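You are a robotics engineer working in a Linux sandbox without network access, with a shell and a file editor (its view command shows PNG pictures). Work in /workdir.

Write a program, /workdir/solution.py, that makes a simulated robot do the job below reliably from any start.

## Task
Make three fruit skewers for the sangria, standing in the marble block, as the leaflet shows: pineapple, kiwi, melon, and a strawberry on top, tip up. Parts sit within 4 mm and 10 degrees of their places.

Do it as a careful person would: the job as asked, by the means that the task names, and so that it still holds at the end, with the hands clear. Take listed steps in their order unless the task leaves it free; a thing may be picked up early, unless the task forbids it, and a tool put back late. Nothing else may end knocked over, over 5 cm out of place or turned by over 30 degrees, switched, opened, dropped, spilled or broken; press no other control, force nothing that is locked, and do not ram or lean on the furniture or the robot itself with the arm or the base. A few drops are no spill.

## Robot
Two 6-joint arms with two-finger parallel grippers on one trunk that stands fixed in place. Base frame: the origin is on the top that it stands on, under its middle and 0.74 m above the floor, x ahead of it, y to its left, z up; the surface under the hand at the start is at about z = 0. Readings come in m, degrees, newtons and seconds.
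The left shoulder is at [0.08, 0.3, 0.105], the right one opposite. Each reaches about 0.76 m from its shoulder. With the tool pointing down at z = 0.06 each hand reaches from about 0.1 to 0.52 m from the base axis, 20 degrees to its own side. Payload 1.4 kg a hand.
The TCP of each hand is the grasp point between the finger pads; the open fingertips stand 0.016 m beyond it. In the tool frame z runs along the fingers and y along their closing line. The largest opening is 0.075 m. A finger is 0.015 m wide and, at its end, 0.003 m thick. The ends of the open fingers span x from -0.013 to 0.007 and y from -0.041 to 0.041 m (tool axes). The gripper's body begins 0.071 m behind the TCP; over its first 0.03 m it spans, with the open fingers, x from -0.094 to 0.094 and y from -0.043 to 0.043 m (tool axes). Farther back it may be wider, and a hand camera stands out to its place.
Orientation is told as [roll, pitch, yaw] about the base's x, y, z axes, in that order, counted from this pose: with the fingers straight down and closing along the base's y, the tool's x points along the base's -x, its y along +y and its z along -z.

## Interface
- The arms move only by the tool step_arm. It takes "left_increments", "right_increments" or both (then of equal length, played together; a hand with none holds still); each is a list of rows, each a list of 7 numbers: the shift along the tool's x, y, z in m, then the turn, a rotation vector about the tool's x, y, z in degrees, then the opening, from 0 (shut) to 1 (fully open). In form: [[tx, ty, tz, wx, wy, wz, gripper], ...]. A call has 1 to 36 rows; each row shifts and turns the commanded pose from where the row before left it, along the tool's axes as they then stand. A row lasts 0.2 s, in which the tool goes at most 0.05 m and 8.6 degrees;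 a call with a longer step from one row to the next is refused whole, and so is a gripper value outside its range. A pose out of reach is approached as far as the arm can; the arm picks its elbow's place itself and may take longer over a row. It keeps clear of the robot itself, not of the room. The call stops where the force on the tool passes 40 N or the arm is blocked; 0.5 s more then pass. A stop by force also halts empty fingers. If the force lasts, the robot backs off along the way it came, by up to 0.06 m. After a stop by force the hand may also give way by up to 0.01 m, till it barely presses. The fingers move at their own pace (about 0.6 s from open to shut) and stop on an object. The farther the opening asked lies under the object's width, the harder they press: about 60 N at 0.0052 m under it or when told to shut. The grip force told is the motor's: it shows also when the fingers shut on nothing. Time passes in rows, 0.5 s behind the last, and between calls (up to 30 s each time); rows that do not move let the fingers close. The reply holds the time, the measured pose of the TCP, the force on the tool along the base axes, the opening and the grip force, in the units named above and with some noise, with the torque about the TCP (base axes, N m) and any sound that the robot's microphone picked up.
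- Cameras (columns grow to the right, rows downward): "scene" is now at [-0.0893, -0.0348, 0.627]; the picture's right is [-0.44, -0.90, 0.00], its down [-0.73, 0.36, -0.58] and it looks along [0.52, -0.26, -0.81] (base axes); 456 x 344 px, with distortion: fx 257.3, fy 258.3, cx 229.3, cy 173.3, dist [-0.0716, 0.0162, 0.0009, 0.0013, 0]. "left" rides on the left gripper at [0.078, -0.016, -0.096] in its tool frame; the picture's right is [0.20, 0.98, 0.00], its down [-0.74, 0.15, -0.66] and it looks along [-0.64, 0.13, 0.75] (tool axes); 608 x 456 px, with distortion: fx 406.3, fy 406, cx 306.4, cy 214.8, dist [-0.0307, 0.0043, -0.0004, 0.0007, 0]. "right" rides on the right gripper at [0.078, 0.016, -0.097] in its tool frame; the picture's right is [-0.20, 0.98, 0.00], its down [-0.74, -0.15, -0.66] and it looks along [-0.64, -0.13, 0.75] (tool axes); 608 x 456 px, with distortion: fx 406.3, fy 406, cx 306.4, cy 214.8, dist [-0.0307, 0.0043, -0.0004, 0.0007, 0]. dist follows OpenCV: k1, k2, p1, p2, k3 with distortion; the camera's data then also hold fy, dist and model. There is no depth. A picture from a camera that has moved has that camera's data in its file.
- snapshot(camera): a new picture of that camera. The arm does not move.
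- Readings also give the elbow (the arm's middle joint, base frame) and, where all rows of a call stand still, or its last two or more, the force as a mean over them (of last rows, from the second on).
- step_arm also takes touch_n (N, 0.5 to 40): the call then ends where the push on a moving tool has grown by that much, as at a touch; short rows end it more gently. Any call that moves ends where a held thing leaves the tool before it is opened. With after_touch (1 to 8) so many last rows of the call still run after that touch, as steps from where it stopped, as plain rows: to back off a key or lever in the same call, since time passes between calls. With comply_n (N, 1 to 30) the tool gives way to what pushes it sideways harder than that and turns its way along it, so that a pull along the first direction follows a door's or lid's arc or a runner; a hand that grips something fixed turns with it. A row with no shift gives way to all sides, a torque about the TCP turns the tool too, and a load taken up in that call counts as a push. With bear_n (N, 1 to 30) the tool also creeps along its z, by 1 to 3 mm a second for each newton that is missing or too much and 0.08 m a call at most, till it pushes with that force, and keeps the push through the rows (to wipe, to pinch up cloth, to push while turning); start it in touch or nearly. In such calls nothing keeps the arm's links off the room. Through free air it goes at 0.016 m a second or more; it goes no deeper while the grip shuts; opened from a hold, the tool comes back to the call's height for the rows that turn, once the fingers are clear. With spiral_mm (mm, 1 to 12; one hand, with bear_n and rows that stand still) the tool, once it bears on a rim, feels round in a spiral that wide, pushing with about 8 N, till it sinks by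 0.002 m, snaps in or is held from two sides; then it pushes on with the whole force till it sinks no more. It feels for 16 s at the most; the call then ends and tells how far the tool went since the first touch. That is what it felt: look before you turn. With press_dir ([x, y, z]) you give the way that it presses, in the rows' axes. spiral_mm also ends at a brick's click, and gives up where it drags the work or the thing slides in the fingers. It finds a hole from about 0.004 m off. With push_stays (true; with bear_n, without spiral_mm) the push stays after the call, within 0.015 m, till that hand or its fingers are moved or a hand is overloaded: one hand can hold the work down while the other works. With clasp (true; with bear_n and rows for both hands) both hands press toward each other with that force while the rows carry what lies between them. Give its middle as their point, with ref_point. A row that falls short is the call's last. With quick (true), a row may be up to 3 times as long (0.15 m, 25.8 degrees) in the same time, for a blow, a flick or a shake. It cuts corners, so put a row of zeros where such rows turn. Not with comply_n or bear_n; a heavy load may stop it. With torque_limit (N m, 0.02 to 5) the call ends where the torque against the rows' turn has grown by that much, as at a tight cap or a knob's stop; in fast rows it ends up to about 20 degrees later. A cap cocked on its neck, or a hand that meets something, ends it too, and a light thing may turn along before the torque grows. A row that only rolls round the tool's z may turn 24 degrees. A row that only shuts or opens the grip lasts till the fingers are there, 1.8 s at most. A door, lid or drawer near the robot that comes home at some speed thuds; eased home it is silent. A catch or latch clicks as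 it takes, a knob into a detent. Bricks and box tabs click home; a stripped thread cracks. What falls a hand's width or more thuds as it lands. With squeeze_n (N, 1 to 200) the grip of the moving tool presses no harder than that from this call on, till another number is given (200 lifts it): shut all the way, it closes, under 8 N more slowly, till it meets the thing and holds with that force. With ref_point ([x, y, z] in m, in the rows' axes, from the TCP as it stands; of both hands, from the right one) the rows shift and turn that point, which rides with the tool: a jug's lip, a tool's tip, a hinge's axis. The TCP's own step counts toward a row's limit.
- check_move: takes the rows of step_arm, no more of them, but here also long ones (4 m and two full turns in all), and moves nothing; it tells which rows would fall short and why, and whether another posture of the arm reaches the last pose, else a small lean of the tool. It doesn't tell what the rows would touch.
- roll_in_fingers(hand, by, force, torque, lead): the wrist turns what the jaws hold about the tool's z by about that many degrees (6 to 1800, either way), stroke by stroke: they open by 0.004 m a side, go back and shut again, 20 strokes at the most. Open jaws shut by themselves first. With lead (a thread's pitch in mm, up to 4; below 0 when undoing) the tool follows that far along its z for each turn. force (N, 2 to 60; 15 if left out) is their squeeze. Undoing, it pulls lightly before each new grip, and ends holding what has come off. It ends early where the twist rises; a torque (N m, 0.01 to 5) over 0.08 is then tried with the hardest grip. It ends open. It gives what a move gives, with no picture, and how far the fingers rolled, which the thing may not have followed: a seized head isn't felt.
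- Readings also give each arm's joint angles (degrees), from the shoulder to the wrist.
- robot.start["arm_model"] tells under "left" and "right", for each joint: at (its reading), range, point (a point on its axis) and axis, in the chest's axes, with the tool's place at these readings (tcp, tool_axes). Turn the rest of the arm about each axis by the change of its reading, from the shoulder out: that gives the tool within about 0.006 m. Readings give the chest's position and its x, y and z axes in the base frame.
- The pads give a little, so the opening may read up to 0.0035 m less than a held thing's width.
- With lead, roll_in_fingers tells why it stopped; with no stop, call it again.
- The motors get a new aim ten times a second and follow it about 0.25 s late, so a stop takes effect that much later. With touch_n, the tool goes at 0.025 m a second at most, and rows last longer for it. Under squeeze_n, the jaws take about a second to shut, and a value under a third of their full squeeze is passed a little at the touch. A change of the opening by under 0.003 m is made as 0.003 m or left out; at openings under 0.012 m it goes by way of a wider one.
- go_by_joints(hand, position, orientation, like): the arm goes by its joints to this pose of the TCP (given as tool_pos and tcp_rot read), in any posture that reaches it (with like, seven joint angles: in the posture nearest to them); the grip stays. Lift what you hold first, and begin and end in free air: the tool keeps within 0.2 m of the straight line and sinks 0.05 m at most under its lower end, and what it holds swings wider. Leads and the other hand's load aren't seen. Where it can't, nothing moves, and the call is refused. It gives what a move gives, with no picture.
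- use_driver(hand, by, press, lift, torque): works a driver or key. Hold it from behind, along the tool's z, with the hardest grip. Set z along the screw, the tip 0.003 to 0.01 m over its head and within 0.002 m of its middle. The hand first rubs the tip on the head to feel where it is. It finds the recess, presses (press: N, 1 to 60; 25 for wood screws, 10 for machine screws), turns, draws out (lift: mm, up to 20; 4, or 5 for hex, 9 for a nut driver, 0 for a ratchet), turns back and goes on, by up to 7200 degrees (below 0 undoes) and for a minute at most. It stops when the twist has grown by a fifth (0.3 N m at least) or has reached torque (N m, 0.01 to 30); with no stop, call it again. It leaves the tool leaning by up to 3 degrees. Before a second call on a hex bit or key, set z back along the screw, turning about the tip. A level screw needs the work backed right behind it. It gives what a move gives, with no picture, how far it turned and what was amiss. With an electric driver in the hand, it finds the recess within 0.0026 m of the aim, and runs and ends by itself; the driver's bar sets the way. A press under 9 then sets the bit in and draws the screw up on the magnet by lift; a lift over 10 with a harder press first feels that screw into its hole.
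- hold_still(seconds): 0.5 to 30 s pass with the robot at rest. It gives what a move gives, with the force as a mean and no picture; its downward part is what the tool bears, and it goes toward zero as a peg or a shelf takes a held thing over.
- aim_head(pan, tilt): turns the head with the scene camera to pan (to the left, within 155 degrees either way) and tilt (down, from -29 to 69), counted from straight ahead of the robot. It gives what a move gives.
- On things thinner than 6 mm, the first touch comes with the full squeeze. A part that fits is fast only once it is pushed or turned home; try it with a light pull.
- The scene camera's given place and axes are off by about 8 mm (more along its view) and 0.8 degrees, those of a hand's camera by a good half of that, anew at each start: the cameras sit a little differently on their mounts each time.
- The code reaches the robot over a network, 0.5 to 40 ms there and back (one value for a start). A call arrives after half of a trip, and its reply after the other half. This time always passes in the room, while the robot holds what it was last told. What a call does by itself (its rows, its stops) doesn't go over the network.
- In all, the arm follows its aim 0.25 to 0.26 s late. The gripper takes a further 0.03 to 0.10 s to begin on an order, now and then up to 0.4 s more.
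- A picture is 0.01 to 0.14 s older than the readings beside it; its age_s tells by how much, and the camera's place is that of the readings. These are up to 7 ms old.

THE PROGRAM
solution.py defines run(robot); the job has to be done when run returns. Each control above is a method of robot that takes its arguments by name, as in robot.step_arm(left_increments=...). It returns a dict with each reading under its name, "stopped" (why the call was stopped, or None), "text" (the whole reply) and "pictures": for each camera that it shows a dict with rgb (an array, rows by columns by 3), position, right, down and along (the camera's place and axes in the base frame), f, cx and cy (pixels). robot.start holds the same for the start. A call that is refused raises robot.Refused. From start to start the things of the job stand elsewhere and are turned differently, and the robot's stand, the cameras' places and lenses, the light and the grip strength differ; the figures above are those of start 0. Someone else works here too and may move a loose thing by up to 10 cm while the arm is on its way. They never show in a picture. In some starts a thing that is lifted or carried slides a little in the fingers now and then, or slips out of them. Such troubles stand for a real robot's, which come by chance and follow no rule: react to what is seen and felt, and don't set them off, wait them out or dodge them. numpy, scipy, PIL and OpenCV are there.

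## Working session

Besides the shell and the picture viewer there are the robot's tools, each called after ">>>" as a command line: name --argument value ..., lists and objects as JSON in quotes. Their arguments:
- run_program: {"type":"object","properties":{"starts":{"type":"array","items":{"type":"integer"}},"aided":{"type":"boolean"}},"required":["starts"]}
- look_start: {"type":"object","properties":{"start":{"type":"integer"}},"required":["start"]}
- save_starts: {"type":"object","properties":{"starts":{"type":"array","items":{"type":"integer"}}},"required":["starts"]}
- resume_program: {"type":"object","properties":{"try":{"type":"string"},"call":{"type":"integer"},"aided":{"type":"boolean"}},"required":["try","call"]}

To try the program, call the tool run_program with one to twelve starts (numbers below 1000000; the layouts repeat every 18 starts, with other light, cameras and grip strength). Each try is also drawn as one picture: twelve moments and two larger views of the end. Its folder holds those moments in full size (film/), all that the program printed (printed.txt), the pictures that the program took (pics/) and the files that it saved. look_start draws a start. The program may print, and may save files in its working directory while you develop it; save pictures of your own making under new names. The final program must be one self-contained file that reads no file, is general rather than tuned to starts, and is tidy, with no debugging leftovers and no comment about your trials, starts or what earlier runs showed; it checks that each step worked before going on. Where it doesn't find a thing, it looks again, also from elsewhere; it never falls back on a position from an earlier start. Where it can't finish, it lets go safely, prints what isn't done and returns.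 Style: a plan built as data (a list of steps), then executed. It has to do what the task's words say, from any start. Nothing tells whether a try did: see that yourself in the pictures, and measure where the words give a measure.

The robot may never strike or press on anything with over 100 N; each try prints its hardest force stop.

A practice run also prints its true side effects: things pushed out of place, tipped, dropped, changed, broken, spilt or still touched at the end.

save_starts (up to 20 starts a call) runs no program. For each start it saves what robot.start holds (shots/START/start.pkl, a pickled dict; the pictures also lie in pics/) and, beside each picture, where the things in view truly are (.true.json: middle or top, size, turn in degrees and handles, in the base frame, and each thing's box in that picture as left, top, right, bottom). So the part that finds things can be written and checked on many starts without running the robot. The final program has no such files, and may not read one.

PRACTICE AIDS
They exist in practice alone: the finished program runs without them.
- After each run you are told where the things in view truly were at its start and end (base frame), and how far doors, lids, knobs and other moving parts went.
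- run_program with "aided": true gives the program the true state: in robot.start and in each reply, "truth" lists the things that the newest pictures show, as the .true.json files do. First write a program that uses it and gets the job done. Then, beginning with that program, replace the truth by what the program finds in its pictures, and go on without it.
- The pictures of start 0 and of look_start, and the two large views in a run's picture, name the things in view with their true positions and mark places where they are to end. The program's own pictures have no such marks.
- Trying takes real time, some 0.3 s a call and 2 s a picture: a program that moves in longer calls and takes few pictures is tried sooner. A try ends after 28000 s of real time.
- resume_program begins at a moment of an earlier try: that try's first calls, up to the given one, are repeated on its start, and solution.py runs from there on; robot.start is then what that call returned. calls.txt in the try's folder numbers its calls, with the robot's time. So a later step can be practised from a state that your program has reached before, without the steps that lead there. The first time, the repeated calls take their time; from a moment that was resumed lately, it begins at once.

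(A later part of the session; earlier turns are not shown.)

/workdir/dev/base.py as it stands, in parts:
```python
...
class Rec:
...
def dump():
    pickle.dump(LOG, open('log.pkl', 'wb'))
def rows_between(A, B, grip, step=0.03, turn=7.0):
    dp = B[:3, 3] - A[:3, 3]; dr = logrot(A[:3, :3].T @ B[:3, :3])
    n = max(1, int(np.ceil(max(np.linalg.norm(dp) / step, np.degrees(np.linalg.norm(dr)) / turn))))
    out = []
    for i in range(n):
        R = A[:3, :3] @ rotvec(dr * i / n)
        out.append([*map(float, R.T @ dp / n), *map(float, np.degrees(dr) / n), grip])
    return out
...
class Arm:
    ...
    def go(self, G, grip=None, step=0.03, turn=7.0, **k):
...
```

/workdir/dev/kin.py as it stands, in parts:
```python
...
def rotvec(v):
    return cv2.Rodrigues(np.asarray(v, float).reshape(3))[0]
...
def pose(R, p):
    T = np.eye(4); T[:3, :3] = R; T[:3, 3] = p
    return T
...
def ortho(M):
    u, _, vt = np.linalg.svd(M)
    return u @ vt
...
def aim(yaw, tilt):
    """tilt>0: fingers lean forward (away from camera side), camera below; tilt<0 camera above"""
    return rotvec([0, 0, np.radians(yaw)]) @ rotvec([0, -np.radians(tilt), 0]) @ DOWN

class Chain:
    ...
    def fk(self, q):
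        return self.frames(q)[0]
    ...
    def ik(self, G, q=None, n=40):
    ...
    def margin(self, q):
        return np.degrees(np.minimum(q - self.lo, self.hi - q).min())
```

```bash
cd /workdir; ls -la runs/003_start0 runs/003_start0/*/ | head -70; cut -c1-220 runs/003_start0/printed.txt | head -60
```

```text
runs/003_start0:
total 12516
drwxr-xr-x 4 agent agent     4096 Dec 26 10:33 .
drwxr-xr-x 4 agent agent     4096 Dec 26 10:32 ..
-rw-r--r-- 1 agent agent      948 Jan  1  1970 calls.txt
drwxr-xr-x 2 agent agent     4096 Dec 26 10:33 film
-rw-r--r-- 1 agent agent  1163659 Jan  1  1970 film.png
-rw-r--r-- 1 agent agent 11604572 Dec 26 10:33 log.pkl
drwxr-xr-x 2 agent agent     4096 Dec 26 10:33 pics
-rw-r--r-- 1 agent agent    10941 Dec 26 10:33 printed.txt
-rw-r--r-- 1 agent agent     6323 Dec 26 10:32 solution.py

runs/003_start0/film/:
total 2672
drwxr-xr-x 2 agent agent   4096 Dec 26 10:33 .
drwxr-xr-x 4 agent agent   4096 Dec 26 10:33 ..
-rw-r--r-- 1 agent agent 241773 Jan  1  1970 00_0s.png
-rw-r--r-- 1 agent agent 225176 Jan  1  1970 01_6s.png
-rw-r--r-- 1 agent agent 221630 Jan  1  1970 02_11s.png
-rw-r--r-- 1 agent agent 221630 Jan  1  1970 03_11s.png
-rw-r--r-- 1 agent agent 238461 Jan  1  1970 04_14s.png
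-rw-r--r-- 1 agent agent 218295 Jan  1  1970 05_19s.png
-rw-r--r-- 1 agent agent 218369 Jan  1  1970 06_25s.png
-rw-r--r-- 1 agent agent 218038 Jan  1  1970 07_31s.png
-rw-r--r-- 1 agent agent 214337 Jan  1  1970 08_37s.png
-rw-r--r-- 1 agent agent 214337 Jan  1  1970 09_37s.png
-rw-r--r-- 1 agent agent 229700 Jan  1  1970 10_37s.png
-rw-r--r-- 1 agent agent 229700 Jan  1  1970 11_37s.png

runs/003_start0/pics/:
total 5180
drwxr-xr-x 2 agent agent   4096 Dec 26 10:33 .
drwxr-xr-x 4 agent agent   4096 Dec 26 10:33 ..
-rw-r--r-- 1 agent agent    276 Jan  1  1970 000_left.json
-rw-r--r-- 1 agent agent 395025 Jan  1  1970 000_left.png
-rw-r--r-- 1 agent agent    279 Jan  1  1970 000_right.json
-rw-r--r-- 1 agent agent 366754 Jan  1  1970 000_right.png
-rw-r--r-- 1 agent agent    278 Jan  1  1970 000_scene.json
-rw-r--r-- 1 agent agent 239082 Jan  1  1970 000_scene.png
-rw-r--r-- 1 agent agent    274 Jan  1  1970 009_right.json
-rw-r--r-- 1 agent agent 387417 Jan  1  1970 009_right.png
-rw-r--r-- 1 agent agent    278 Jan  1  1970 011_right.json
-rw-r--r-- 1 agent agent 384337 Jan  1  1970 011_right.png
-rw-r--r-- 1 agent agent    277 Jan  1  1970 013_right.json
-rw-r--r-- 1 agent agent 376268 Jan  1  1970 013_right.png
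-rw-r--r-- 1 agent agent    277 Jan  1  1970 016_right.json
-rw-r--r-- 1 agent agent 377763 Jan  1  1970 016_right.png
-rw-r--r-- 1 agent agent    278 Jan  1  1970 019_right.json
-rw-r--r-- 1 agent agent 373572 Jan  1  1970 019_right.png
-rw-r--r-- 1 agent agent    277 Jan  1  1970 020_scene.json
-rw-r--r-- 1 agent agent 236185 Jan  1  1970 020_scene.png
-rw-r--r-- 1 agent agent    277 Jan  1  1970 022_right.json
-rw-r--r-- 1 agent agent 367136 Jan  1  1970 022_right.png
-rw-r--r-- 1 agent agent    278 Jan  1  1970 024_right.json
-rw-r--r-- 1 agent agent 371893 Jan  1  1970 024_right.png
-rw-r--r-- 1 agent agent    278 Jan  1  1970 026_right.json
-rw-r--r-- 1 agent agent 358671 Jan  1  1970 026_right.png
-rw-r--r-- 1 agent agent    276 Jan  1  1970 052_right.json
-rw-r--r-- 1 agent agent 373614 Jan  1  1970 052_right.png
-rw-r--r-- 1 agent agent    278 Jan  1  1970 054_right.json
-rw-r--r-- 1 agent agent 366358 Jan  1  1970 054_right.png
-rw-r--r-- 1 agent agent    279 Jan  1  1970 057_scene.json
-rw-r--r-- 1 agent agent 232684 Jan  1  1970 057_scene.png
t=0.8 right cmd [ 188.  -622.7  121.8] [-0.3 -0.4 -0.3] err [0. 0. 0.] [0. 0. 0.] F [0.9, 0.4, 0.3] open 0.0749 0.0 q [-62.1, 20.4, 0.0, 81.1, 78.0, 89.8, -61.8] None
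clock: 0.8
left_tool_pos: [0.3975, 0.295, 0.1152]
left_tcp_rot: [-0.4, 0.8, 0.0]
left_ft_force: [0.5, 0.0, -0.6]
left_mean force: [-0.34, 0.01, -0.05]
left_ft_torque: [0.01, 0.0, 0.0]
left_opening: 0.0749
left_grasp_force: 0.1
left_joint angles: [0.6, 25.3, 0.0, 76.0, 79.5, 89.6, 0.6]
left_elbow: [0.1929, 0.2991, 0.3439]
right_tool_pos: [0.188, -0.6227, 0.1218]
right_tcp_rot: [-0.3, -0.4, -0.3]
right_ft_force: [0.9, 0.4, 0.3]
right_mean force: [-0.02, -0.02, -0.37]
right_ft_torque: [0.02, -0.02, 0.03]
right_opening: 0.0749
right_grasp_force: 0.0
right_joint angles: [-62.1, 20.4, 0.0, 81.1, 78.0, 89.8, -61.8]
right_elbow: [0.1132, -0.3991, 0.3519]
right joints allow a turn about the tool's z of: [190.0, -50.0]
chest position: [-0.0001, -0.0, 0.105]
chest axes: [[1.0, 0.0, 0.0], [0.0, 1.0, 0.0], [0.0, 0.0, 1.0]]
head pan, tilt: [-26.2, 54.4]
dict_keys(['stopped', 'text', 'clock', 'left_tool_pos', 'left_tcp_rot', 'left_ft_force', 'left_mean force', 'left_ft_torque', 'left_opening', 'left_grasp_force', 'left_joint angles', 'left_elbow', 'right_tool_pos', 'righ
[{'name': 'marble skewer block', 'centre': [0.341, -0.313, 0.016], 'size': [0.22, 0.076, 0.032], 'yaw': 100.0, 'tilt': 0, 'foot_top_z': [0.0, 0.032]}, {'name': 'skewer', 'centre': [0.448, -0.267, 0.086], 'size': [0.022, 
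t=1.5 right cmd [ 188.  -622.7  121.8] [-0.3 -0.4 -0.3] err [0.  0.  0.1] [0. 0. 0.] F [-0.6, 1.1, -0.1] open 0.0749 0.1 q [-62.1, 20.4, 0.0, 81.1, 78.0, 89.8, -61.8] None
t=2.2 right cmd [ 188.  -622.7  121.8] [-0.3 -0.4 -0.3] err [0.  0.  0.1] [0. 0. 0.] F [0.2, -0.1, -0.1] open 0.0749 0.0 q [-62.1, 20.4, 0.0, 81.1, 78.0, 89.8, -61.8] None
t=4.1 right cmd [ 300. -500.  200.] [ -0. -30. -20.] err [-0.2 -1.   2.2] [0.6 0.5 0.1] F [2.5, -4.4, 3.4] open 0.0749 0.0 q [-43.3, -5.1, 0.0, 93.5, 64.5, 78.5, -20.5] None
t=4.8 right cmd [ 300. -500.  200.] [ -0. -30. -20.] err [ 0.  -0.9  2.1] [0.6 0.5 0.2] F [0.6, -2.9, 2.5] open 0.0749 0.1 q [-43.3, -5.1, 0.0, 93.5, 64.5, 78.4, -20.6] None
t=5.5 right cmd [ 300. -500.  200.] [ -0. -30. -20.] err [ 0.  -0.8  2.1] [0.6 0.5 0.2] F [2.0, -2.9, 2.6] open 0.0749 0.1 q [-43.3, -5.1, 0.0, 93.5, 64.5, 78.4, -20.6] None
t=7.4 right cmd [ 380. -320.  200.] [  0. -30.   0.] err [-3.5  0.   0.1] [0.3 0.7 0.3] F [-2.2, -1.0, -2.2] open 0.0749 0.1 q [-4.3, -5.6, 0.0, 94.8, 61.7, 87.5, -4.0] None
t=8.6 right cmd [ 420. -322.  220.] [  0. -45.   0.] err [ 0.7 -0.7  0.1] [-0.3  0.7  0.1] F [4.3, 0.5, 4.7] open 0.0749 0.0 q [-4.6, -8.8, 0.0, 99.5, 45.0, 86.8, -3.6] None
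t=9.9 right cmd [ 480. -250.  240.] [  0. -40.   0.] err [-2.4 -1.9  2. ] [ 0.2 -0.5  0.5] F [-6.1, -0.6, -5.3] open 0.0749 0.0 q [7.8, 9.2, 0.0, 74.2, 56.3, 94.6, 5.7] None
t=11.2 right cmd [ 480. -350.  240.] [  0. -40.   0.] err [-0.1  0.1  3.2] [-0.1 -0.4 -0.2] F [-7.1, 2.2, -6.7] open 0.0749 0.1 q [-8.1, 10.0, 0.0, 72.9, 57.0, 84.9, -6.1] None
t=12.5 right cmd [ 380. -320.  200.] [  0. -30.   0.] err [ 5.7 -2.5  1.2] [ 0.2 -0.4  0.5] F [6.0, -2.4, 3.8] open 0.0749 0.1 q [-4.8, -4.7, 0.0, 94.0, 60.3, 87.2, -4.5] None
t=13.8 right cmd [ 380. -320.  120.] [  0. -20.   0.] err [0.9 0.8 3.8] [ 0.3 -0.4  0.4] F [3.8, -1.0, 2.7] open 0.0749 0.1 q [-3.8, 1.5, 0.0, 103.3, 54.8, 88.2, -3.9] None
t=14.8 right cmd [ 410. -322.   80.] [  0. -30.   0.] err [-0.6 -0.2 -1.4] [-0.1  0.7  0.2] F [4.7, 0.1, 1.8] open 0.0749 0.0 q [-4.1, 1.3, 0.0, 116.0, 33.5, 88.0, -3.8] None
t=16.3 right cmd [ 340. -313.  120.] [0. 0. 0.] err [-1.8 -1.3 -0.2] [ 0.2 -0.4  0.3] F [-7.1, -0.7, -2.9] open 0.0749 0.0 q [-2.6, 10.6, 0.0, 94.1, 74.9, 89.8, -2.9] None
t=17.2 right cmd [ 340. -313.   75.] [ 0. 10.  0.] err [-2.  -1.3 -0.2] [ 0.4 -0.4  0. ] F [-5.7, -1.0, -1.7] open 0.0749 0.0 q [-2.5, 20.9, 0.0, 93.6, 75.1, 90.0, -2.6] None
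t=18.0 right cmd [ 342. -313.   75.] [ 0. 10.  0.] err [-1.8 -1.3 -0.6] [ 0.4 -0.4  0. ] F [-4.6, -0.2, -1.7] open 0.0749 0.0 q [-2.5, 21.4, 0.0, 93.1, 75.1, 90.0, -2.5] None
t=18.7 right cmd [ 344. -313.   75.] [ 0. 10.  0.] err [-0.7 -1.4 -0.8] [ 0.4 -0.5  0. ] F [-7.0, 0.5, -1.0] open 0.0749 0.1 q [-2.5, 22.0, 0.0, 92.3, 75.3, 90.0, -2.6] None
t=19.4 right cmd [ 346. -313.   75.] [ 0. 10.  0.] err [-1.4 -0.8 -0.2] [ 0.4 -0.5  0. ] F [-4.7, 0.0, -1.0] open 0.0749 0.1 q [-2.4, 22.2, 0.0, 91.8, 75.5, 90.0, -2.5] None
t=20.1 right cmd [ 348. -313.   75.] [ 0. 10.  0.] err [-0.9 -0.9  0. ] [ 0.4 -0.5  0.1] F [-5.5, -0.8, -1.6] open 0.0749 0.1 q [-2.4, 22.7, 0.0, 91.1, 75.7, 90.0, -2.5] None
t=20.8 right cmd [ 346. -313.   75.] [ 0. 10.  0.] err [ 1.1 -0.8  0.2] [ 0.4 -0.6  0.1] F [0.2, -1.1, 0.4] open 0.0749 0.0 q [-2.4, 22.7, 0.0, 91.1, 75.7, 90.0, -2.5] None
t=21.5 right cmd [ 344. -313.   75.] [ 0. 10.  0.] err [ 2.  -1.2 -0.5] [ 0.4 -0.4  0. ] F [7.3, -0.2, 0.9] open 0.0749 0.0 q [-2.4, 22.6, 0.0, 91.3, 75.7, 90.0, -2.5] None
t=22.2 right cmd [ 342. -313.   75.] [ 0. 10.  0.] err [ 1.7 -0.8 -1.7] [0.4 0.1 0.1] F [4.5, -1.1, 0.0] open 0.0749 0.1 q [-2.4, 22.6, 0.0, 91.8, 75.7, 90.0, -2.5] None
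t=22.9 right cmd [ 340. -313.   75.] [ 0. 10.  0.] err [ 0.9 -0.7 -3. ] [0.4 0.6 0.1] F [4.9, -0.9, 0.4] open 0.0749 0.2 q [-2.4, 22.5, 0.0, 92.4, 75.7, 90.0, -2.5] None
t=23.6 right cmd [ 338. -313.   75.] [ 0. 10.  0.] err [-0.5 -0.6 -2.8] [0.4 0.7 0.1] F [5.2, -1.4, 0.0] open 0.0749 0.1 q [-2.4, 21.9, 0.0, 93.2, 75.6, 90.0, -2.5] None
t=24.3 right cmd [ 336. -313.   75.] [ 0. 10.  0.] err [ 0.5  0.4 -2.2] [0.4 0.7 0.1] F [4.4, -0.1, 0.5] open 0.0749 0.1 q [-2.2, 21.7, 0.0, 93.5, 75.6, 90.0, -2.4] None
t=25.0 right cmd [ 336. -311.   75.] [ 0. 10.  0.] err [-0.4 -0.9 -1.6] [0.4 0.7 0.2] F [6.1, -1.2, 0.9] open 0.0749 0.1 q [-2.1, 21.5, 0.0, 93.7, 75.6, 90.0, -2.3] None
t=25.7 right cmd [ 336. -309.   75.] [ 0. 10.  0.] err [-0.6 -0.6 -2.6] [0.4 0.8 0.2] F [4.5, -0.1, 0.5] open 0.0749 0.1 q [-1.7, 21.5, 0.0, 93.8, 75.5, 90.0, -1.9] None
t=26.4 right cmd [ 336. -307.   75.] [ 0. 10.  0.] err [-1.1 -1.2 -2.2] [0.3 0.8 0.1] F [4.3, -0.1, 0.2] open 0.0749 0.1 q [-1.4, 21.3, 0.0, 94.0, 75.5, 90.0, -1.7] None
t=27.1 right cmd [ 336. -305.   75.] [ 0. 10.  0.] err [-1.3 -1.  -3. ] [0.3 0.8 0.1] F [-0.5, -1.0, -1.9] open 0.0749 0.0 q [-1.1, 21.3, 0.0, 94.1, 75.4, 90.0, -1.3] None
t=27.9 right cmd [ 336. -307.   75.] [ 0. 10.  0.] err [-1.4  0.2 -2.7] [0.3 0.8 0.1] F [2.7, 0.1, 0.0] open 0.0749 0.0 q [-1.2, 21.3, 0.0, 94.1, 75.4, 90.0, -1.3] None
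t=28.6 right cmd [ 336. -309.   75.] [ 0. 10.  0.] err [-1.1  1.5 -2.7] [ 0.3  0.8 -0.1] F [2.4, 0.5, -0.3] open 0.0749 0.2 q [-1.4, 21.3, 0.0, 94.1, 75.3, 90.0, -1.4] None
t=29.3 right cmd [ 336. -311.   75.] [ 0. 10.  0.] err [-1.4  2.2 -2.7] [ 0.3  0.7 -0.2] F [3.6, 1.7, 0.2] open 0.0749 0.0 q [-1.6, 21.3, 0.0, 94.1, 75.3, 90.0, -1.5] None
t=30.0 right cmd [ 336. -313.   75.] [ 0. 10.  0.] err [-1.3  2.5 -2.7] [ 0.3  0.8 -0.2] F [0.6, 1.4, -1.0] open 0.0749 0.0 q [-1.9, 21.3, 0.0, 94.1, 75.4, 90.0, -1.7] None
t=30.7 right cmd [ 336. -315.   75.] [ 0. 10.  0.] err [-1.5  3.1 -2.8] [ 0.3  0.8 -0.2] F [1.9, 0.3, 0.2] open 0.0749 0.1 q [-2.2, 21.3, 0.0, 94.1, 75.4, 90.0, -2.0] None
t=31.4 right cmd [ 336. -317.   75.] [ 0. 10.  0.] err [-1.4  2.2 -2.8] [ 0.4  0.7 -0.2] F [1.4, 1.0, -0.5] open 0.0749 0.0 q [-2.6, 21.3, 0.0, 94.1, 75.3, 90.1, -2.5] None
```

View /workdir/runs/003_start0/film.png

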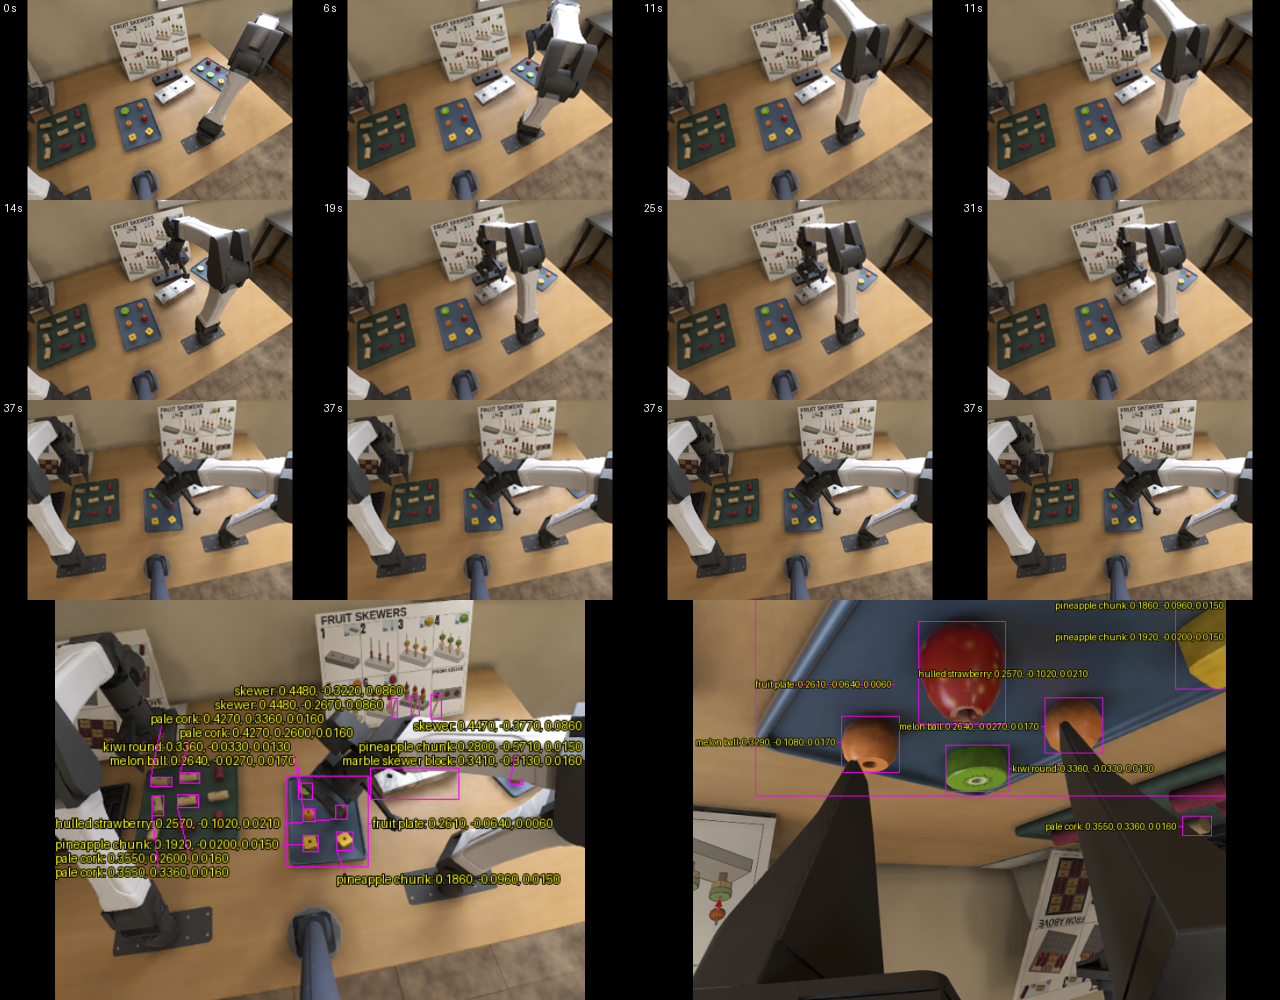

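```bash
cd /workdir; cat > dev/sheet.py <<'EOF'
import sys,cv2,numpy as np,glob
def sheet(files,out,cols=3,scale=1.0):
    ims=[]
    for f in files:
        im=cv2.imread(f)
        if 'scene' not in f and 'film' not in f: im=im[::-1,::-1].copy()
        im=cv2.resize(im,(int(608*scale),int(456*scale)),interpolation=cv2.INTER_AREA if scale<1 else cv2.INTER_CUBIC)
        cv2.putText(im,f.split('/')[-1][:-4],(4,14),0,0.5,(0,255,255),1); ims.append(im)
    while len(ims)%cols: ims.append(ims[0]*0)
    cv2.imwrite(out,np.vstack([np.hstack(ims[i:i+cols]) for i in range(0,len(ims),cols)]))
if __name__=='__main__':
    d=glob.glob('/workdir/runs/%s*'%sys.argv[1])[0]; cols=int(sys.argv[2]); sc=float(sys.argv[3])
    files=[]
    for a in sys.argv[4:]:
        if '-' in a:
            lo,hi=map(int,a.split('-'))
            files+=[f for f in sorted(glob.glob(d+'/pics/*.png'),key=lambda f:int(f.split('/')[-1].split('_')[0])) if lo<=int(f.split('/')[-1].split('_')[0])<=hi]
        else: files+=sorted(glob.glob(d+'/pics/%03d_*.png'%int(a)))
    sheet(files,'/workdir/v/a.png',cols,sc)
EOF
python3 dev/sheet.py 003 3 1 9-26 52
```

```text
(no output)
```

View /workdir/v/a.png

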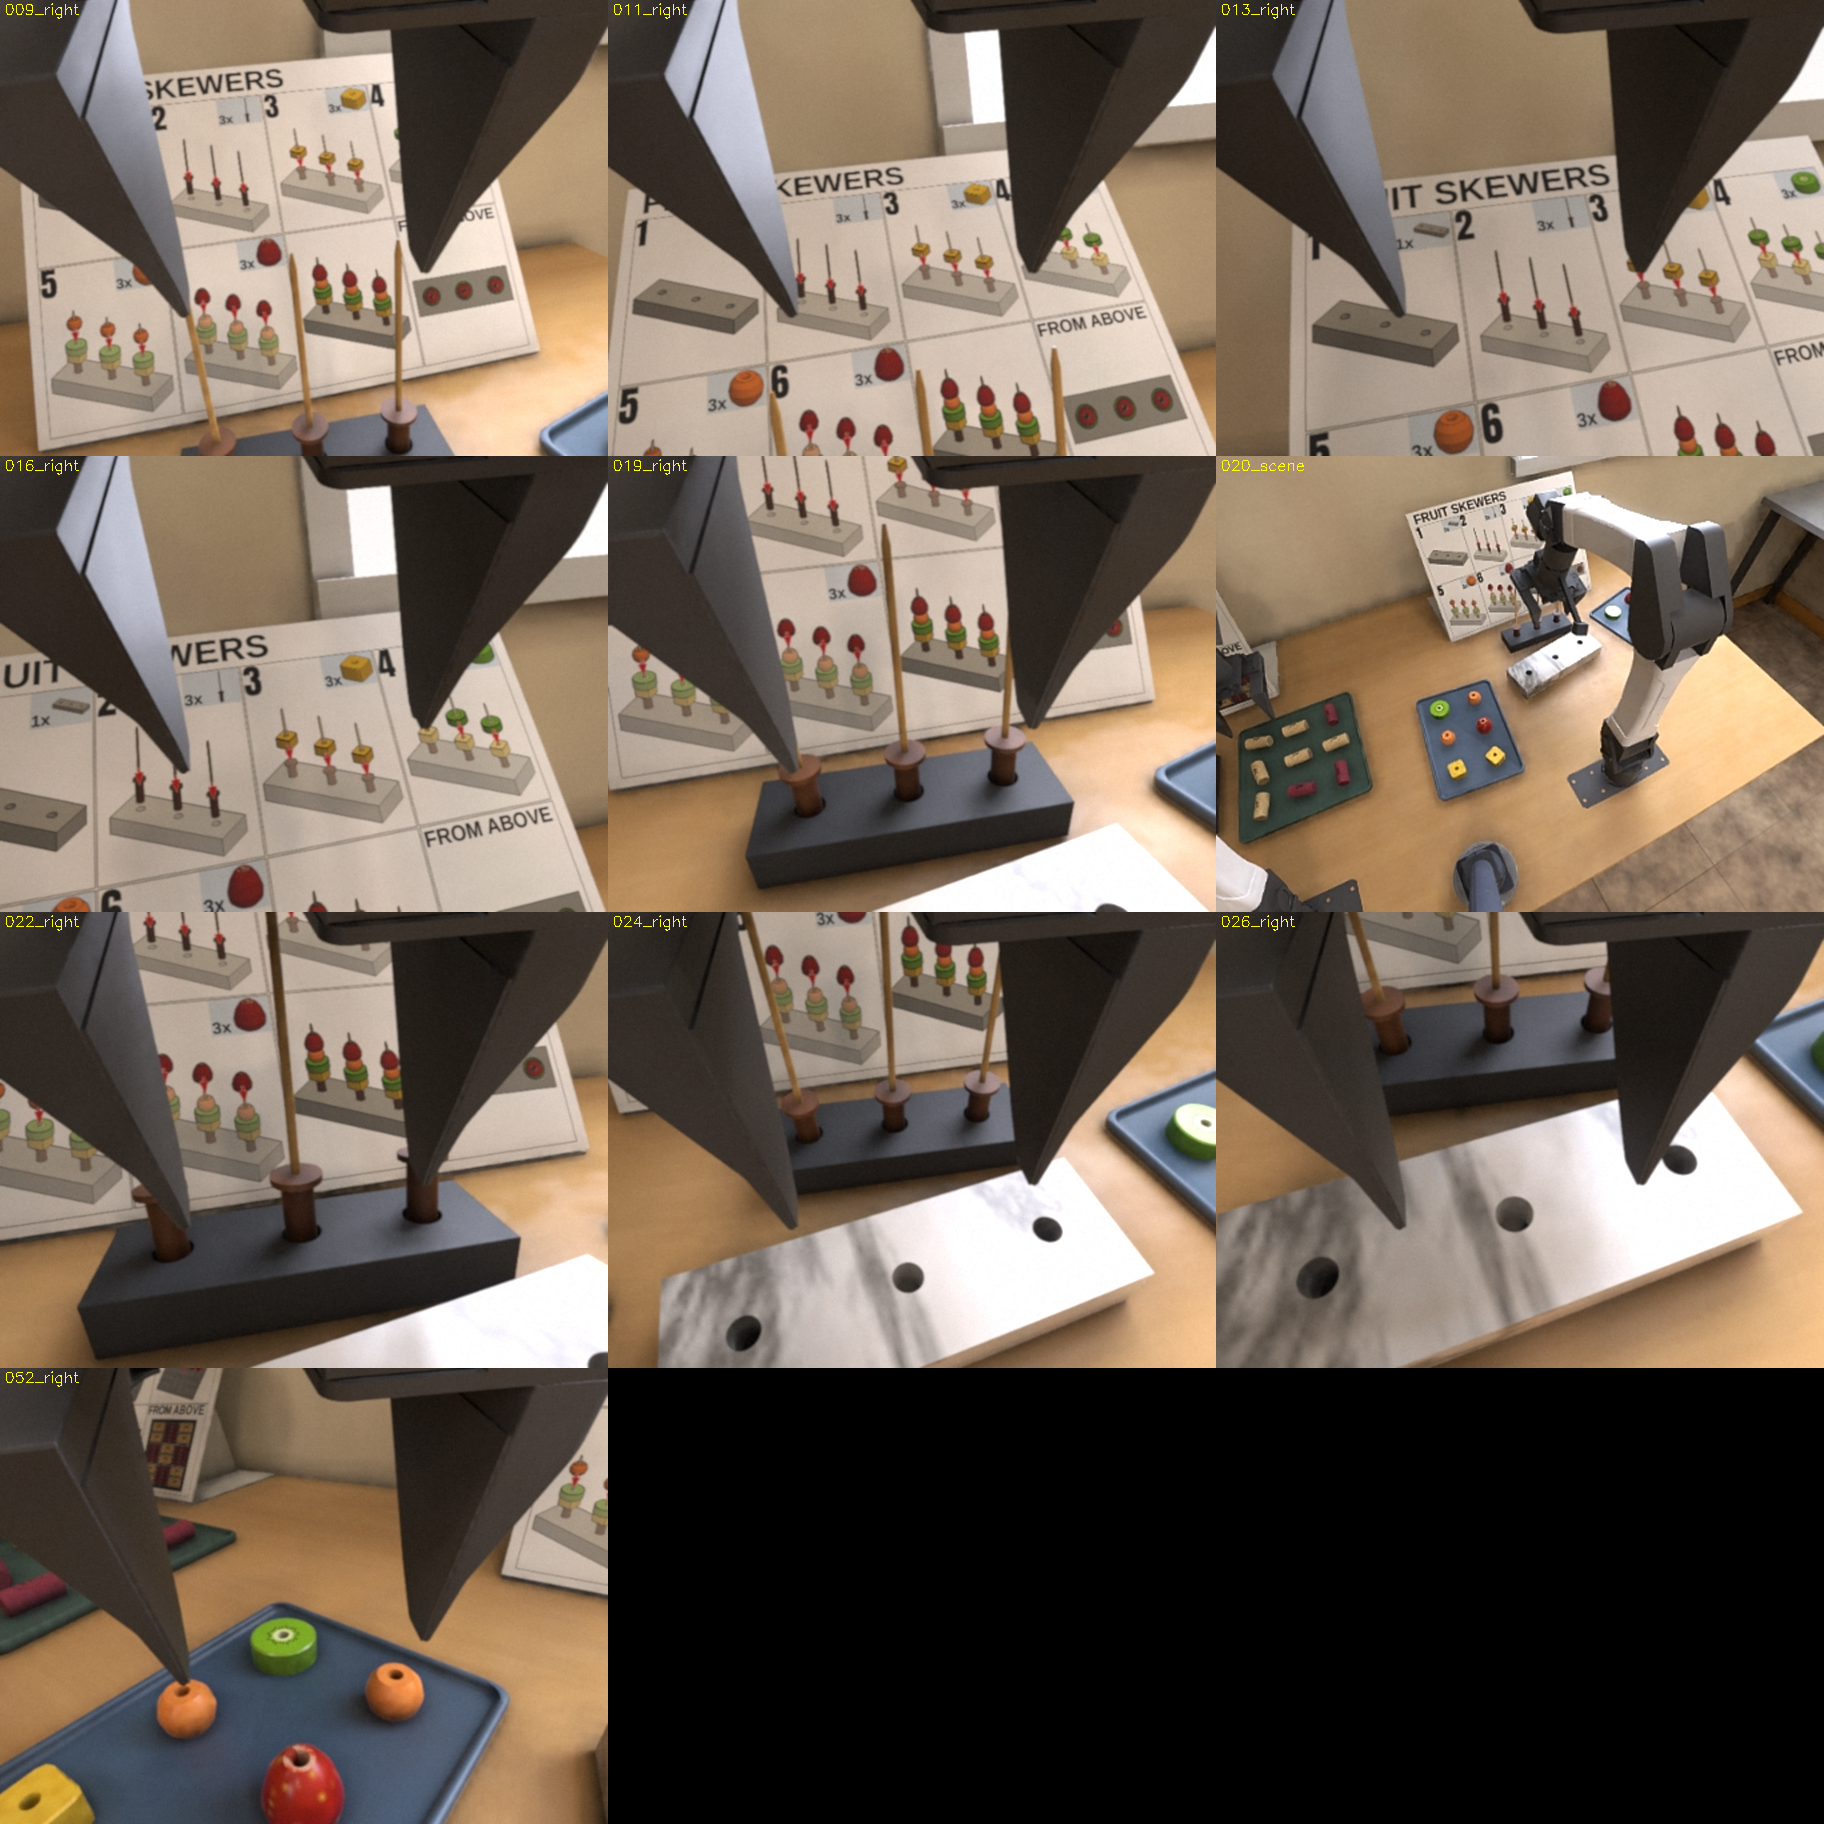

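```bash
cd /workdir/dev && cat > cam.py <<'EOF'
class Cam:
    def __init__(self, pic, T=None):
        self.pic = pic; self.rgb = pic['rgb']
        self.K = np.array([[pic['f'], 0, pic['cx']], [0, pic.get('fy', pic['f']), pic['cy']], [0, 0, 1.0]])
        self.dist = np.array(pic.get('dist', np.zeros(5)), float)
        self.read = pose(ortho(np.array([pic['right'], pic['down'], pic['along']]).T), pic['position'])
        self.T = self.read.copy() if T is None else T
    def project(self, P, T=None):
        T = self.T if T is None else T
        c = (np.asarray(P, float) - T[:3, 3]) @ T[:3, :3]
        z = np.maximum(c[..., 2], 1e-3); x = c[..., 0] / z; y = c[..., 1] / z
        k1, k2, p1, p2, k3 = self.dist; r2 = np.minimum(x * x + y * y, 3.0); s = 1 + r2 * (k1 + r2 * (k2 + r2 * k3))
        u = x * s + 2 * p1 * x * y + p2 * (r2 + 2 * x * x); v = y * s + p1 * (r2 + 2 * y * y) + 2 * p2 * x * y
        return np.stack([u * self.K[0, 0] + self.K[0, 2], v * self.K[1, 1] + self.K[1, 2]], -1)
    def rays(self, uv):
        uv = np.asarray(uv, float)
        n = cv2.undistortPoints(uv.reshape(-1, 1, 2), self.K, self.dist).reshape(uv.shape)
        return np.concatenate([n, np.ones(uv.shape[:-1] + (1,))], -1) @ self.T[:3, :3].T
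    def on_plane(self, uv, z):
        d = self.rays(uv)
        return self.T[:3, 3] + d * ((z - self.T[2, 3]) / d[..., 2])[..., None]
EOF
cat > t2.py <<'EOF'
exec(open('kin.py').read()); exec(open('cam.py').read())
import pickle
L=pickle.load(open('../runs/003_start0/log.pkl','rb'))
truth=L[0][2]['truth']
print([(i,n,list(o.keys())) for i,(n,k,o) in enumerate(L) if n=='snapshot'][:1])
def circ(c,r,n=32):
    a=np.linspace(0,2*np.pi,n); return np.array(c)+np.stack([r*np.cos(a),r*np.sin(a),0*a],1)
def draw(cam):
    im=cv2.resize(cam.rgb[...,::-1],None,fx=1.5,fy=1.5,interpolation=cv2.INTER_CUBIC)
    def pl(P):
        if ((np.array(P)-cam.T[:3,3])@cam.T[:3,2]).min()<0.02: return
        cv2.polylines(im,[np.int32(((cam.project(P)+.5)*1.5-.5)*16)],False,(0,255,0),1,cv2.LINE_AA,4)
    for t in truth:
        c=np.array(t['centre']); R=rotvec([0,0,np.radians(t['yaw'])])
        if 'block' in t['name']:
            pl(c+np.array([[-.11,-.038,.016],[.11,-.038,.016],[.11,.038,.016],[-.11,.038,.016],[-.11,-.038,.016]])@R.T)
            for x in(-.07,0,.07): pl(circ(c+R@[x,0,.016],.0075))
        elif t['name']=='skewer':
            pl([c-[0,0,.08],c+[0,0,.08]]); pl(circ([c[0],c[1],.056],.011))
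        else: pl(circ(c+[0,0,t['size'][2]/2],.0035)); pl(circ(c,t['size'][0]/2))
    return im[::-1,::-1]
ims=[draw(Cam(o['pictures']['right'])) for i,(n,k,o) in enumerate(L) if n=='snapshot' and 'right' in o['pictures']]
cv2.imwrite('../v/a.png',np.vstack([np.hstack([ims[0],ims[4]]),np.hstack([ims[6],ims[8]])]))
EOF
python3 t2.py; cat ../runs/003_start0/calls.txt | head -12
```

```text
[(8, 'snapshot', ['stopped', 'text', 'taken', 'truth', 'pictures'])]
1 0.8 s step_arm
2 1.5 s step_arm
3 2.2 s step_arm
4 4.1 s step_arm
5 4.8 s step_arm
6 5.5 s step_arm
7 7.4 s step_arm
8 7.4 s snapshot
9 8.6 s step_arm
10 8.6 s snapshot
11 9.9 s step_arm
12 9.9 s snapshot
```

View /workdir/v/a.png

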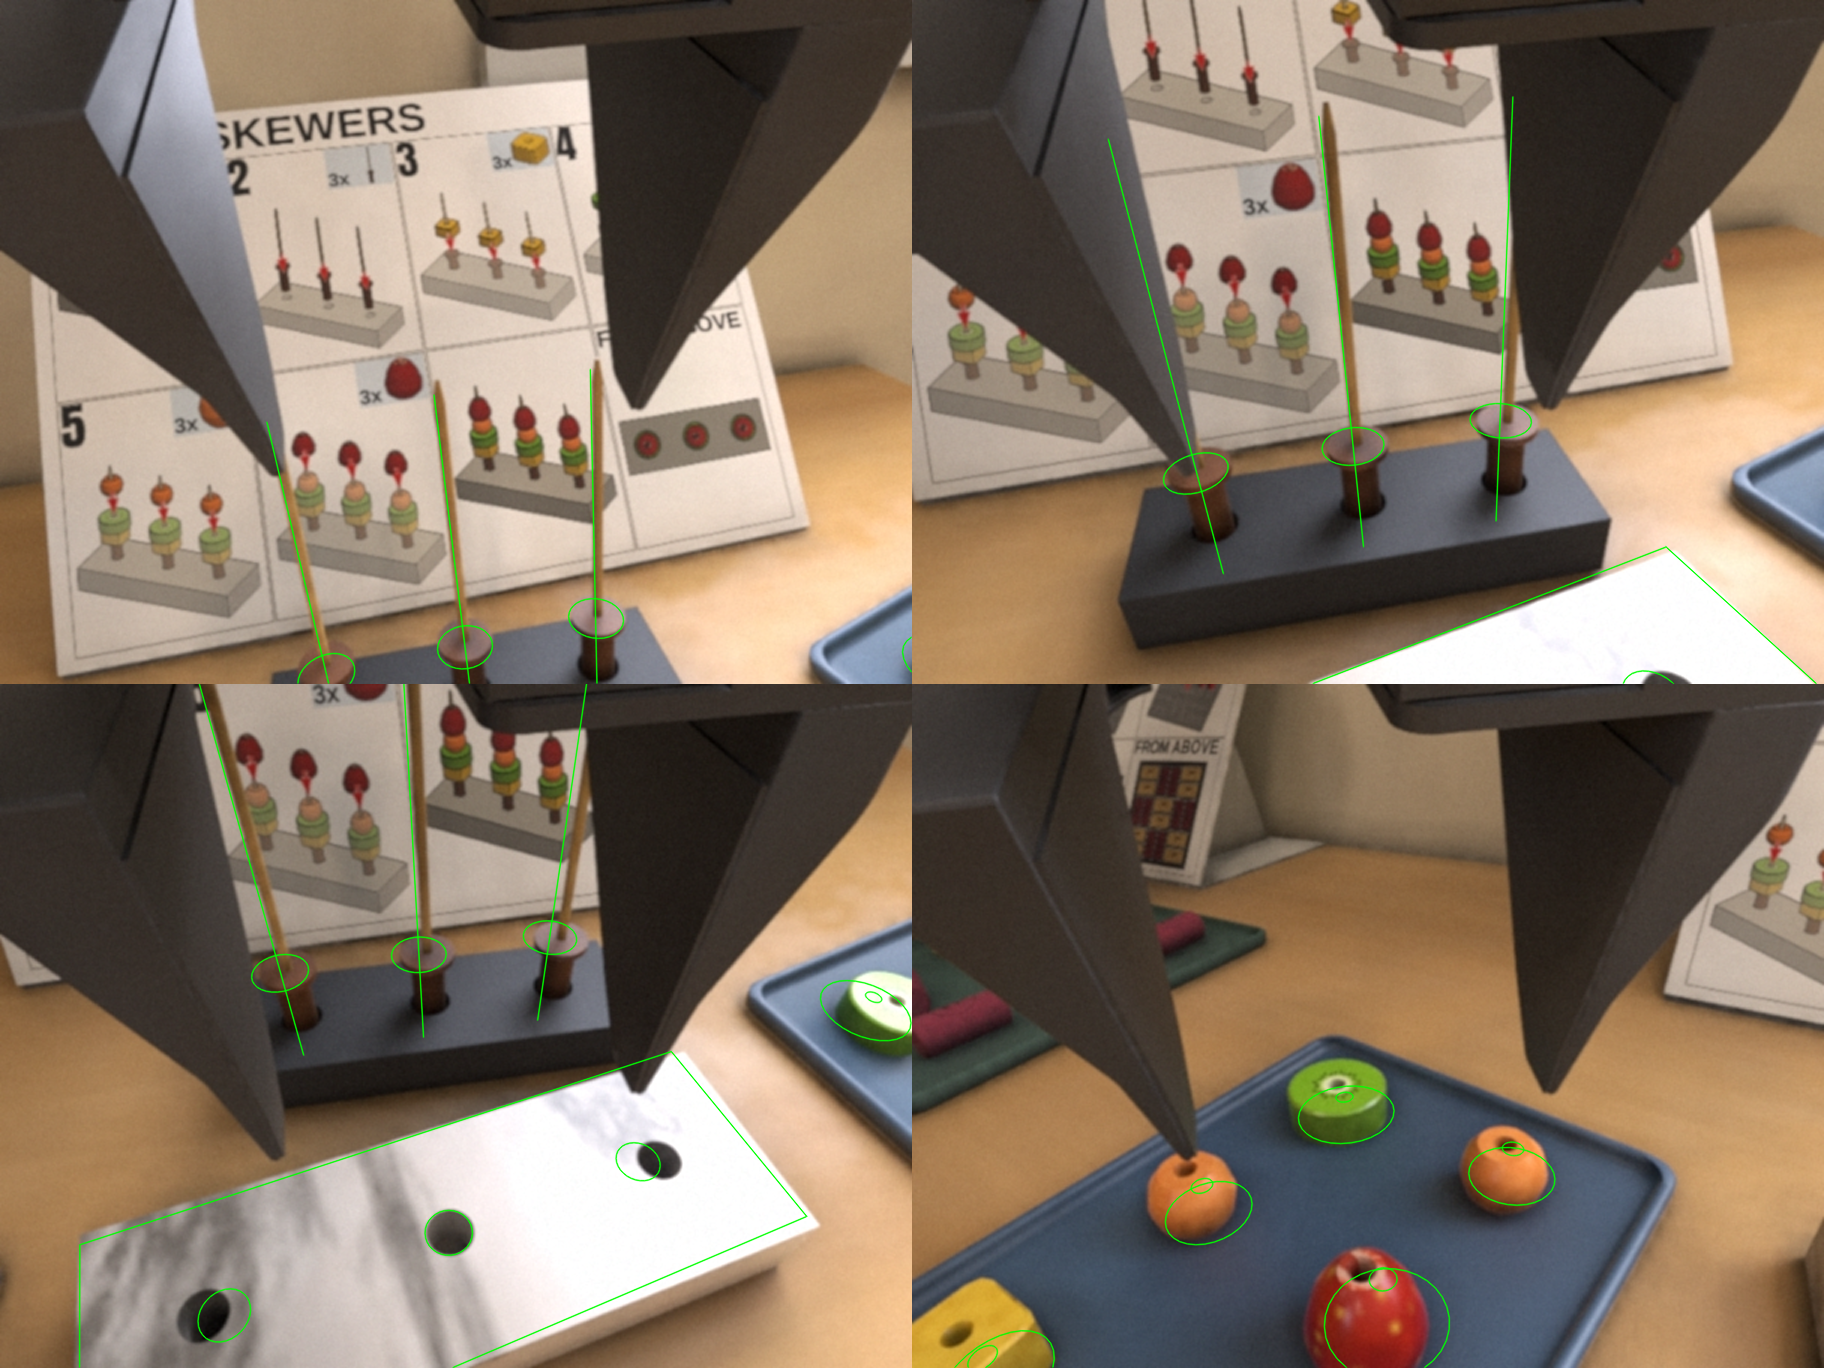

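```bash
cd /workdir/dev && python3 -c "
import json
for s in (4,16):
  for t in json.load(open(f'../shots/{s}/pics/000_scene.true.json'))['things']:
    if t['name']=='skewer': print(t)
"
cat > e2.py <<'EOF'
def run(robot):
    robot = Rec(robot)
    try:
        a = Arm(robot, 'right'); b = Arm(robot, 'left')
        ch = Chain(robot.start, 'right')
        a.go(pose(aim(-30, 20), [0.28, -0.5, 0.17]))
        a.go(pose(aim(0, 20), [0.28, -0.25, 0.17]))
        b.go(pose(aim(-60, 45), [0.22, 0.12, 0.19]))
        for y in (20, 65, 110, -25):
            a.go(pose(aim(y, 0), [0.31, -0.06, 0.13])); robot.snapshot(camera='left')
        b.go(pose(aim(-30, 30), [0.25, 0.25, 0.18]))
        a.go(pose(aim(0, 30), [0.30, -0.15, 0.18]))
        q0, _ = ch.ik(a.cmd)
        def rows_q(qs):
            rows = []
            for q in qs:
                G = ch.fk(q); rows += rows_between(a.cmd, G, 1.0); a.cmd = G
            a.r = robot.step_arm(right_increments=rows)
            qm, _ = ch.ik(a.T, q0)
            print('dq cmd', np.round(np.degrees(qs[-1] - q0), 2), 'meas', np.round(np.degrees(qm - q0), 2), 'pos', np.round((a.T[:3, 3] - ch.fk(q0)[:3, 3]) * 1000, 1), a.r['right_ft_force'], a.r['clock'])
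        one = np.radians(np.ones(6))
        for v in (2, 1.5, 1.25, 1, .75, .5, .25, 0, -.25, -.5, -.75, -1, -.75, -.5, -.25, 0, .1, .2, .3, .4, .5, .6):
            rows_q([q0 + v * one])
        for sg in (1, -1, 1, -1):
            rows_q([q0 + sg * 2 * one])
            rows_q([q0 + sg * (-1) ** k * one * 1.0 * (1 - k / 17) for k in range(18) for _ in range(2)])
        for sg in (1, -1):
            rows_q([q0 + sg * 2 * one])
            rows_q([q0 + sg * (-1) ** k * one * 1.2 * (1 - k / 17) for k in range(18)])
        for r in (0.10, 0.12, 0.15):
            for tilt in (20, 30, 40):
                for yaw in (0, 20, 40):
                    out = []
                    for z in (0.2, 0.19, 0.16, 0.13, 0.10, 0.07):
                        G = pose(aim(yaw, tilt), [0.06 + r, -0.3, z])
                        rows = rows_between(a.cmd, G, 1.0)
                        t = robot.check_move(right_increments=rows)['text']
                        out.append('%d/%.0f:%s' % (ch.ik(G)[1] < 1e-3, ch.margin(ch.ik(G)[0]), t[:400] if (r, tilt, yaw) == (0.10, 30, 0) else t[:22]))
                    print(r, tilt, yaw, out)
    finally:
        dump()
EOF
cat kin.py base.py e2.py > ../solution.py
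```

```text
{'name': 'skewer', 'centre': [0.448, -0.308, 0.086], 'size': [0.022, 0.022, 0.16], 'yaw': -101.0, 'tilt': 1, 'foot_top_z': [0.006, 0.166], 'box': [229, 118, 235, 148]}
{'name': 'skewer', 'centre': [0.438, -0.363, 0.086], 'size': [0.022, 0.022, 0.16], 'yaw': -101.0, 'tilt': 0, 'foot_top_z': [0.006, 0.166], 'box': [245, 135, 251, 145]}
{'name': 'skewer', 'centre': [0.427, -0.417, 0.086], 'size': [0.022, 0.022, 0.16], 'yaw': -101.0, 'tilt': 0, 'foot_top_z': [0.006, 0.166], 'box': [260, 129, 266, 142]}
{'name': 'skewer', 'centre': [0.441, -0.22, 0.086], 'size': [0.022, 0.022, 0.16], 'yaw': -88.0, 'tilt': 0, 'foot_top_z': [0.006, 0.166], 'box': [235, 110, 241, 140]}
{'name': 'skewer', 'centre': [0.446, -0.287, 0.086], 'size': [0.022, 0.022, 0.16], 'yaw': -89.0, 'tilt': 10, 'foot_top_z': [0.005, 0.167], 'box': [249, 104, 259, 137]}
{'name': 'skewer', 'centre': [0.444, -0.33, 0.086], 'size': [0.022, 0.022, 0.16], 'yaw': -88.0, 'tilt': 0, 'foot_top_z': [0.006, 0.166], 'box': [260, 103, 268, 133]}
```

>>> run_program --starts '[0]' --aided true

```text
start 0: the program ran to its end; ended at 84 s after 209 calls; force stops 0; side effects: none; picture: runs/004_start0/film.png
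truly, at the start (base frame, m): marble skewer block middle [0.341, -0.313, 0.016], turned 100.0 degrees; skewer middle [0.448, -0.267, 0.086], turned -90.0 degrees; pineapple chunk middle [0.192, -0.02, 0.015], turned 92.0 degrees; kiwi round middle [0.349, -0.55, 0.013], turned 97.0 degrees; melon ball middle [0.329, -0.108, 0.017], turned 58.0 degrees; hulled strawberry middle [0.371, -0.623, 0.021], turned 63.0 degrees; skewer middle [0.448, -0.322, 0.086], turned -90.0 degrees; pineapple chunk middle [0.186, -0.096, 0.015], turned 24.0 degrees; kiwi round middle [0.418, -0.529, 0.013], turned 29.0 degrees; melon ball middle [0.264, -0.027, 0.017], turned -10.0 degrees; hulled strawberry middle [0.44, -0.602, 0.021], turned -5.0 degrees; skewer middle [0.448, -0.377, 0.086], turned -90.0 degrees; pineapple chunk middle [0.28, -0.571, 0.015], turned -22.0 degrees; kiwi round middle [0.336, -0.033, 0.013], turned -61.0 degrees; melon ball middle [0.302, -0.643, 0.017], turned -56.0 degrees; hulled strawberry middle [0.257, -0.102, 0.021], turned -95.0 degrees
truly, at the end (base frame, m): marble skewer block middle [0.341, -0.313, 0.016], turned 100.0 degrees; skewer middle [0.448, -0.267, 0.086], turned -90.0 degrees; pineapple chunk middle [0.192, -0.02, 0.015], turned 92.0 degrees; kiwi round middle [0.349, -0.55, 0.013], turned 97.0 degrees; melon ball middle [0.329, -0.108, 0.017], turned 58.0 degrees; hulled strawberry middle [0.371, -0.623, 0.021], turned 63.0 degrees; skewer middle [0.448, -0.322, 0.086], turned -90.0 degrees; pineapple chunk middle [0.186, -0.096, 0.015], turned 24.0 degrees; kiwi round middle [0.418, -0.529, 0.013], turned 29.0 degrees; melon ball middle [0.264, -0.027, 0.017], turned -10.0 degrees; hulled strawberry middle [0.44, -0.602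, 0.021], turned -5.0 degrees; skewer middle [0.448, -0.377, 0.086], turned -90.0 degrees; pineapple chunk middle [0.28, -0.571, 0.015], turned -22.0 degrees; kiwi round middle [0.336, -0.033, 0.013], turned -61.0 degrees; melon ball middle [0.302, -0.643, 0.017], turned -56.0 degrees; hulled strawberry middle [0.257, -0.102, 0.021], turned -95.0 degrees
2 30 40 ['0/0:right hand would fall ', '0/0:every row is in reach', '1/5:every row is in reach', '1/10:every row is in reach', '1/16:right hand would fall ', '1/21:right hand would fall ']
0.12 40 0 ['1/13:every row is in reach', '1/14:every row is in reach', '1/18:every row is in reach', '1/22:right hand would fall ', '1/19:right hand would fall ', '1/15:right hand would fall ']
0.12 40 20 ['1/6:every row is in reach', '1/8:every row is in reach', '1/12:every row is in reach', '1/16:right hand would fall ', '1/20:right hand would fall ', '1/22:right hand would fall ']
0.12 40 40 ['0/0:right hand would fall ', '0/0:right hand would fall ', '1/0:every row is in reach', '1/5:right hand would fall ', '1/11:right hand would fall ', '1/17:right hand would fall ']
0.15 20 0 ['1/6:every row is in reach', '1/8:every row is in reach', '1/14:every row is in reach', '1/19:every row is in reach', '1/26:right hand would fall ', '1/32:right hand would fall ']
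0.15 20 20 ['1/5:every row is in reach', '1/7:every row is in reach', '1/12:every row is in reach', '1/18:every row is in reach', '1/25:right hand would fall ', '1/31:right hand would fall ']
0.15 20 40 ['1/1:every row is in reach', '1/3:every row is in reach', '1/9:every row is in reach', '1/15:every row is in reach', '1/21:every row is in reach', '1/28:every row is in reach']
0.15 30 0 ['1/12:every row is in reach', '1/14:every row is in reach', '1/19:every row is in reach', '1/24:every row is in reach', '1/30:right hand would fall ', '1/27:right hand would fall ']
0.15 30 20 ['1/10:every row is in reach', '1/12:every row is in reach', '1/17:every row is in reach', '1/22:every row is in reach', '1/28:right hand would fall ', '1/28:right hand would fall ']
0.15 30 40 ['1/4:every row is in reach', '1/6:every row is in reach', '1/11:every row is in reach', '1/17:every row is in reach', '1/23:every row is in reach', '1/29:right hand would fall ']
0.15 40 0 ['1/19:every row is in reach', '1/20:every row is in reach', '1/25:every row is in reach', '1/29:right hand would fall ', '1/27:right hand would fall ', '1/21:right hand would fall ']
0.15 40 20 ['1/14:every row is in reach', '1/16:every row is in reach', '1/21:every row is in reach', '1/26:right hand would fall ', '1/30:right hand would fall ', '1/23:right hand would fall ']
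0.15 40 40 ['1/3:every row is in reach', '1/5:every row is in reach', '1/11:every row is in reach', '1/16:every row is in reach', '1/22:right hand would fall ', '1/27:right hand would fall ']
```

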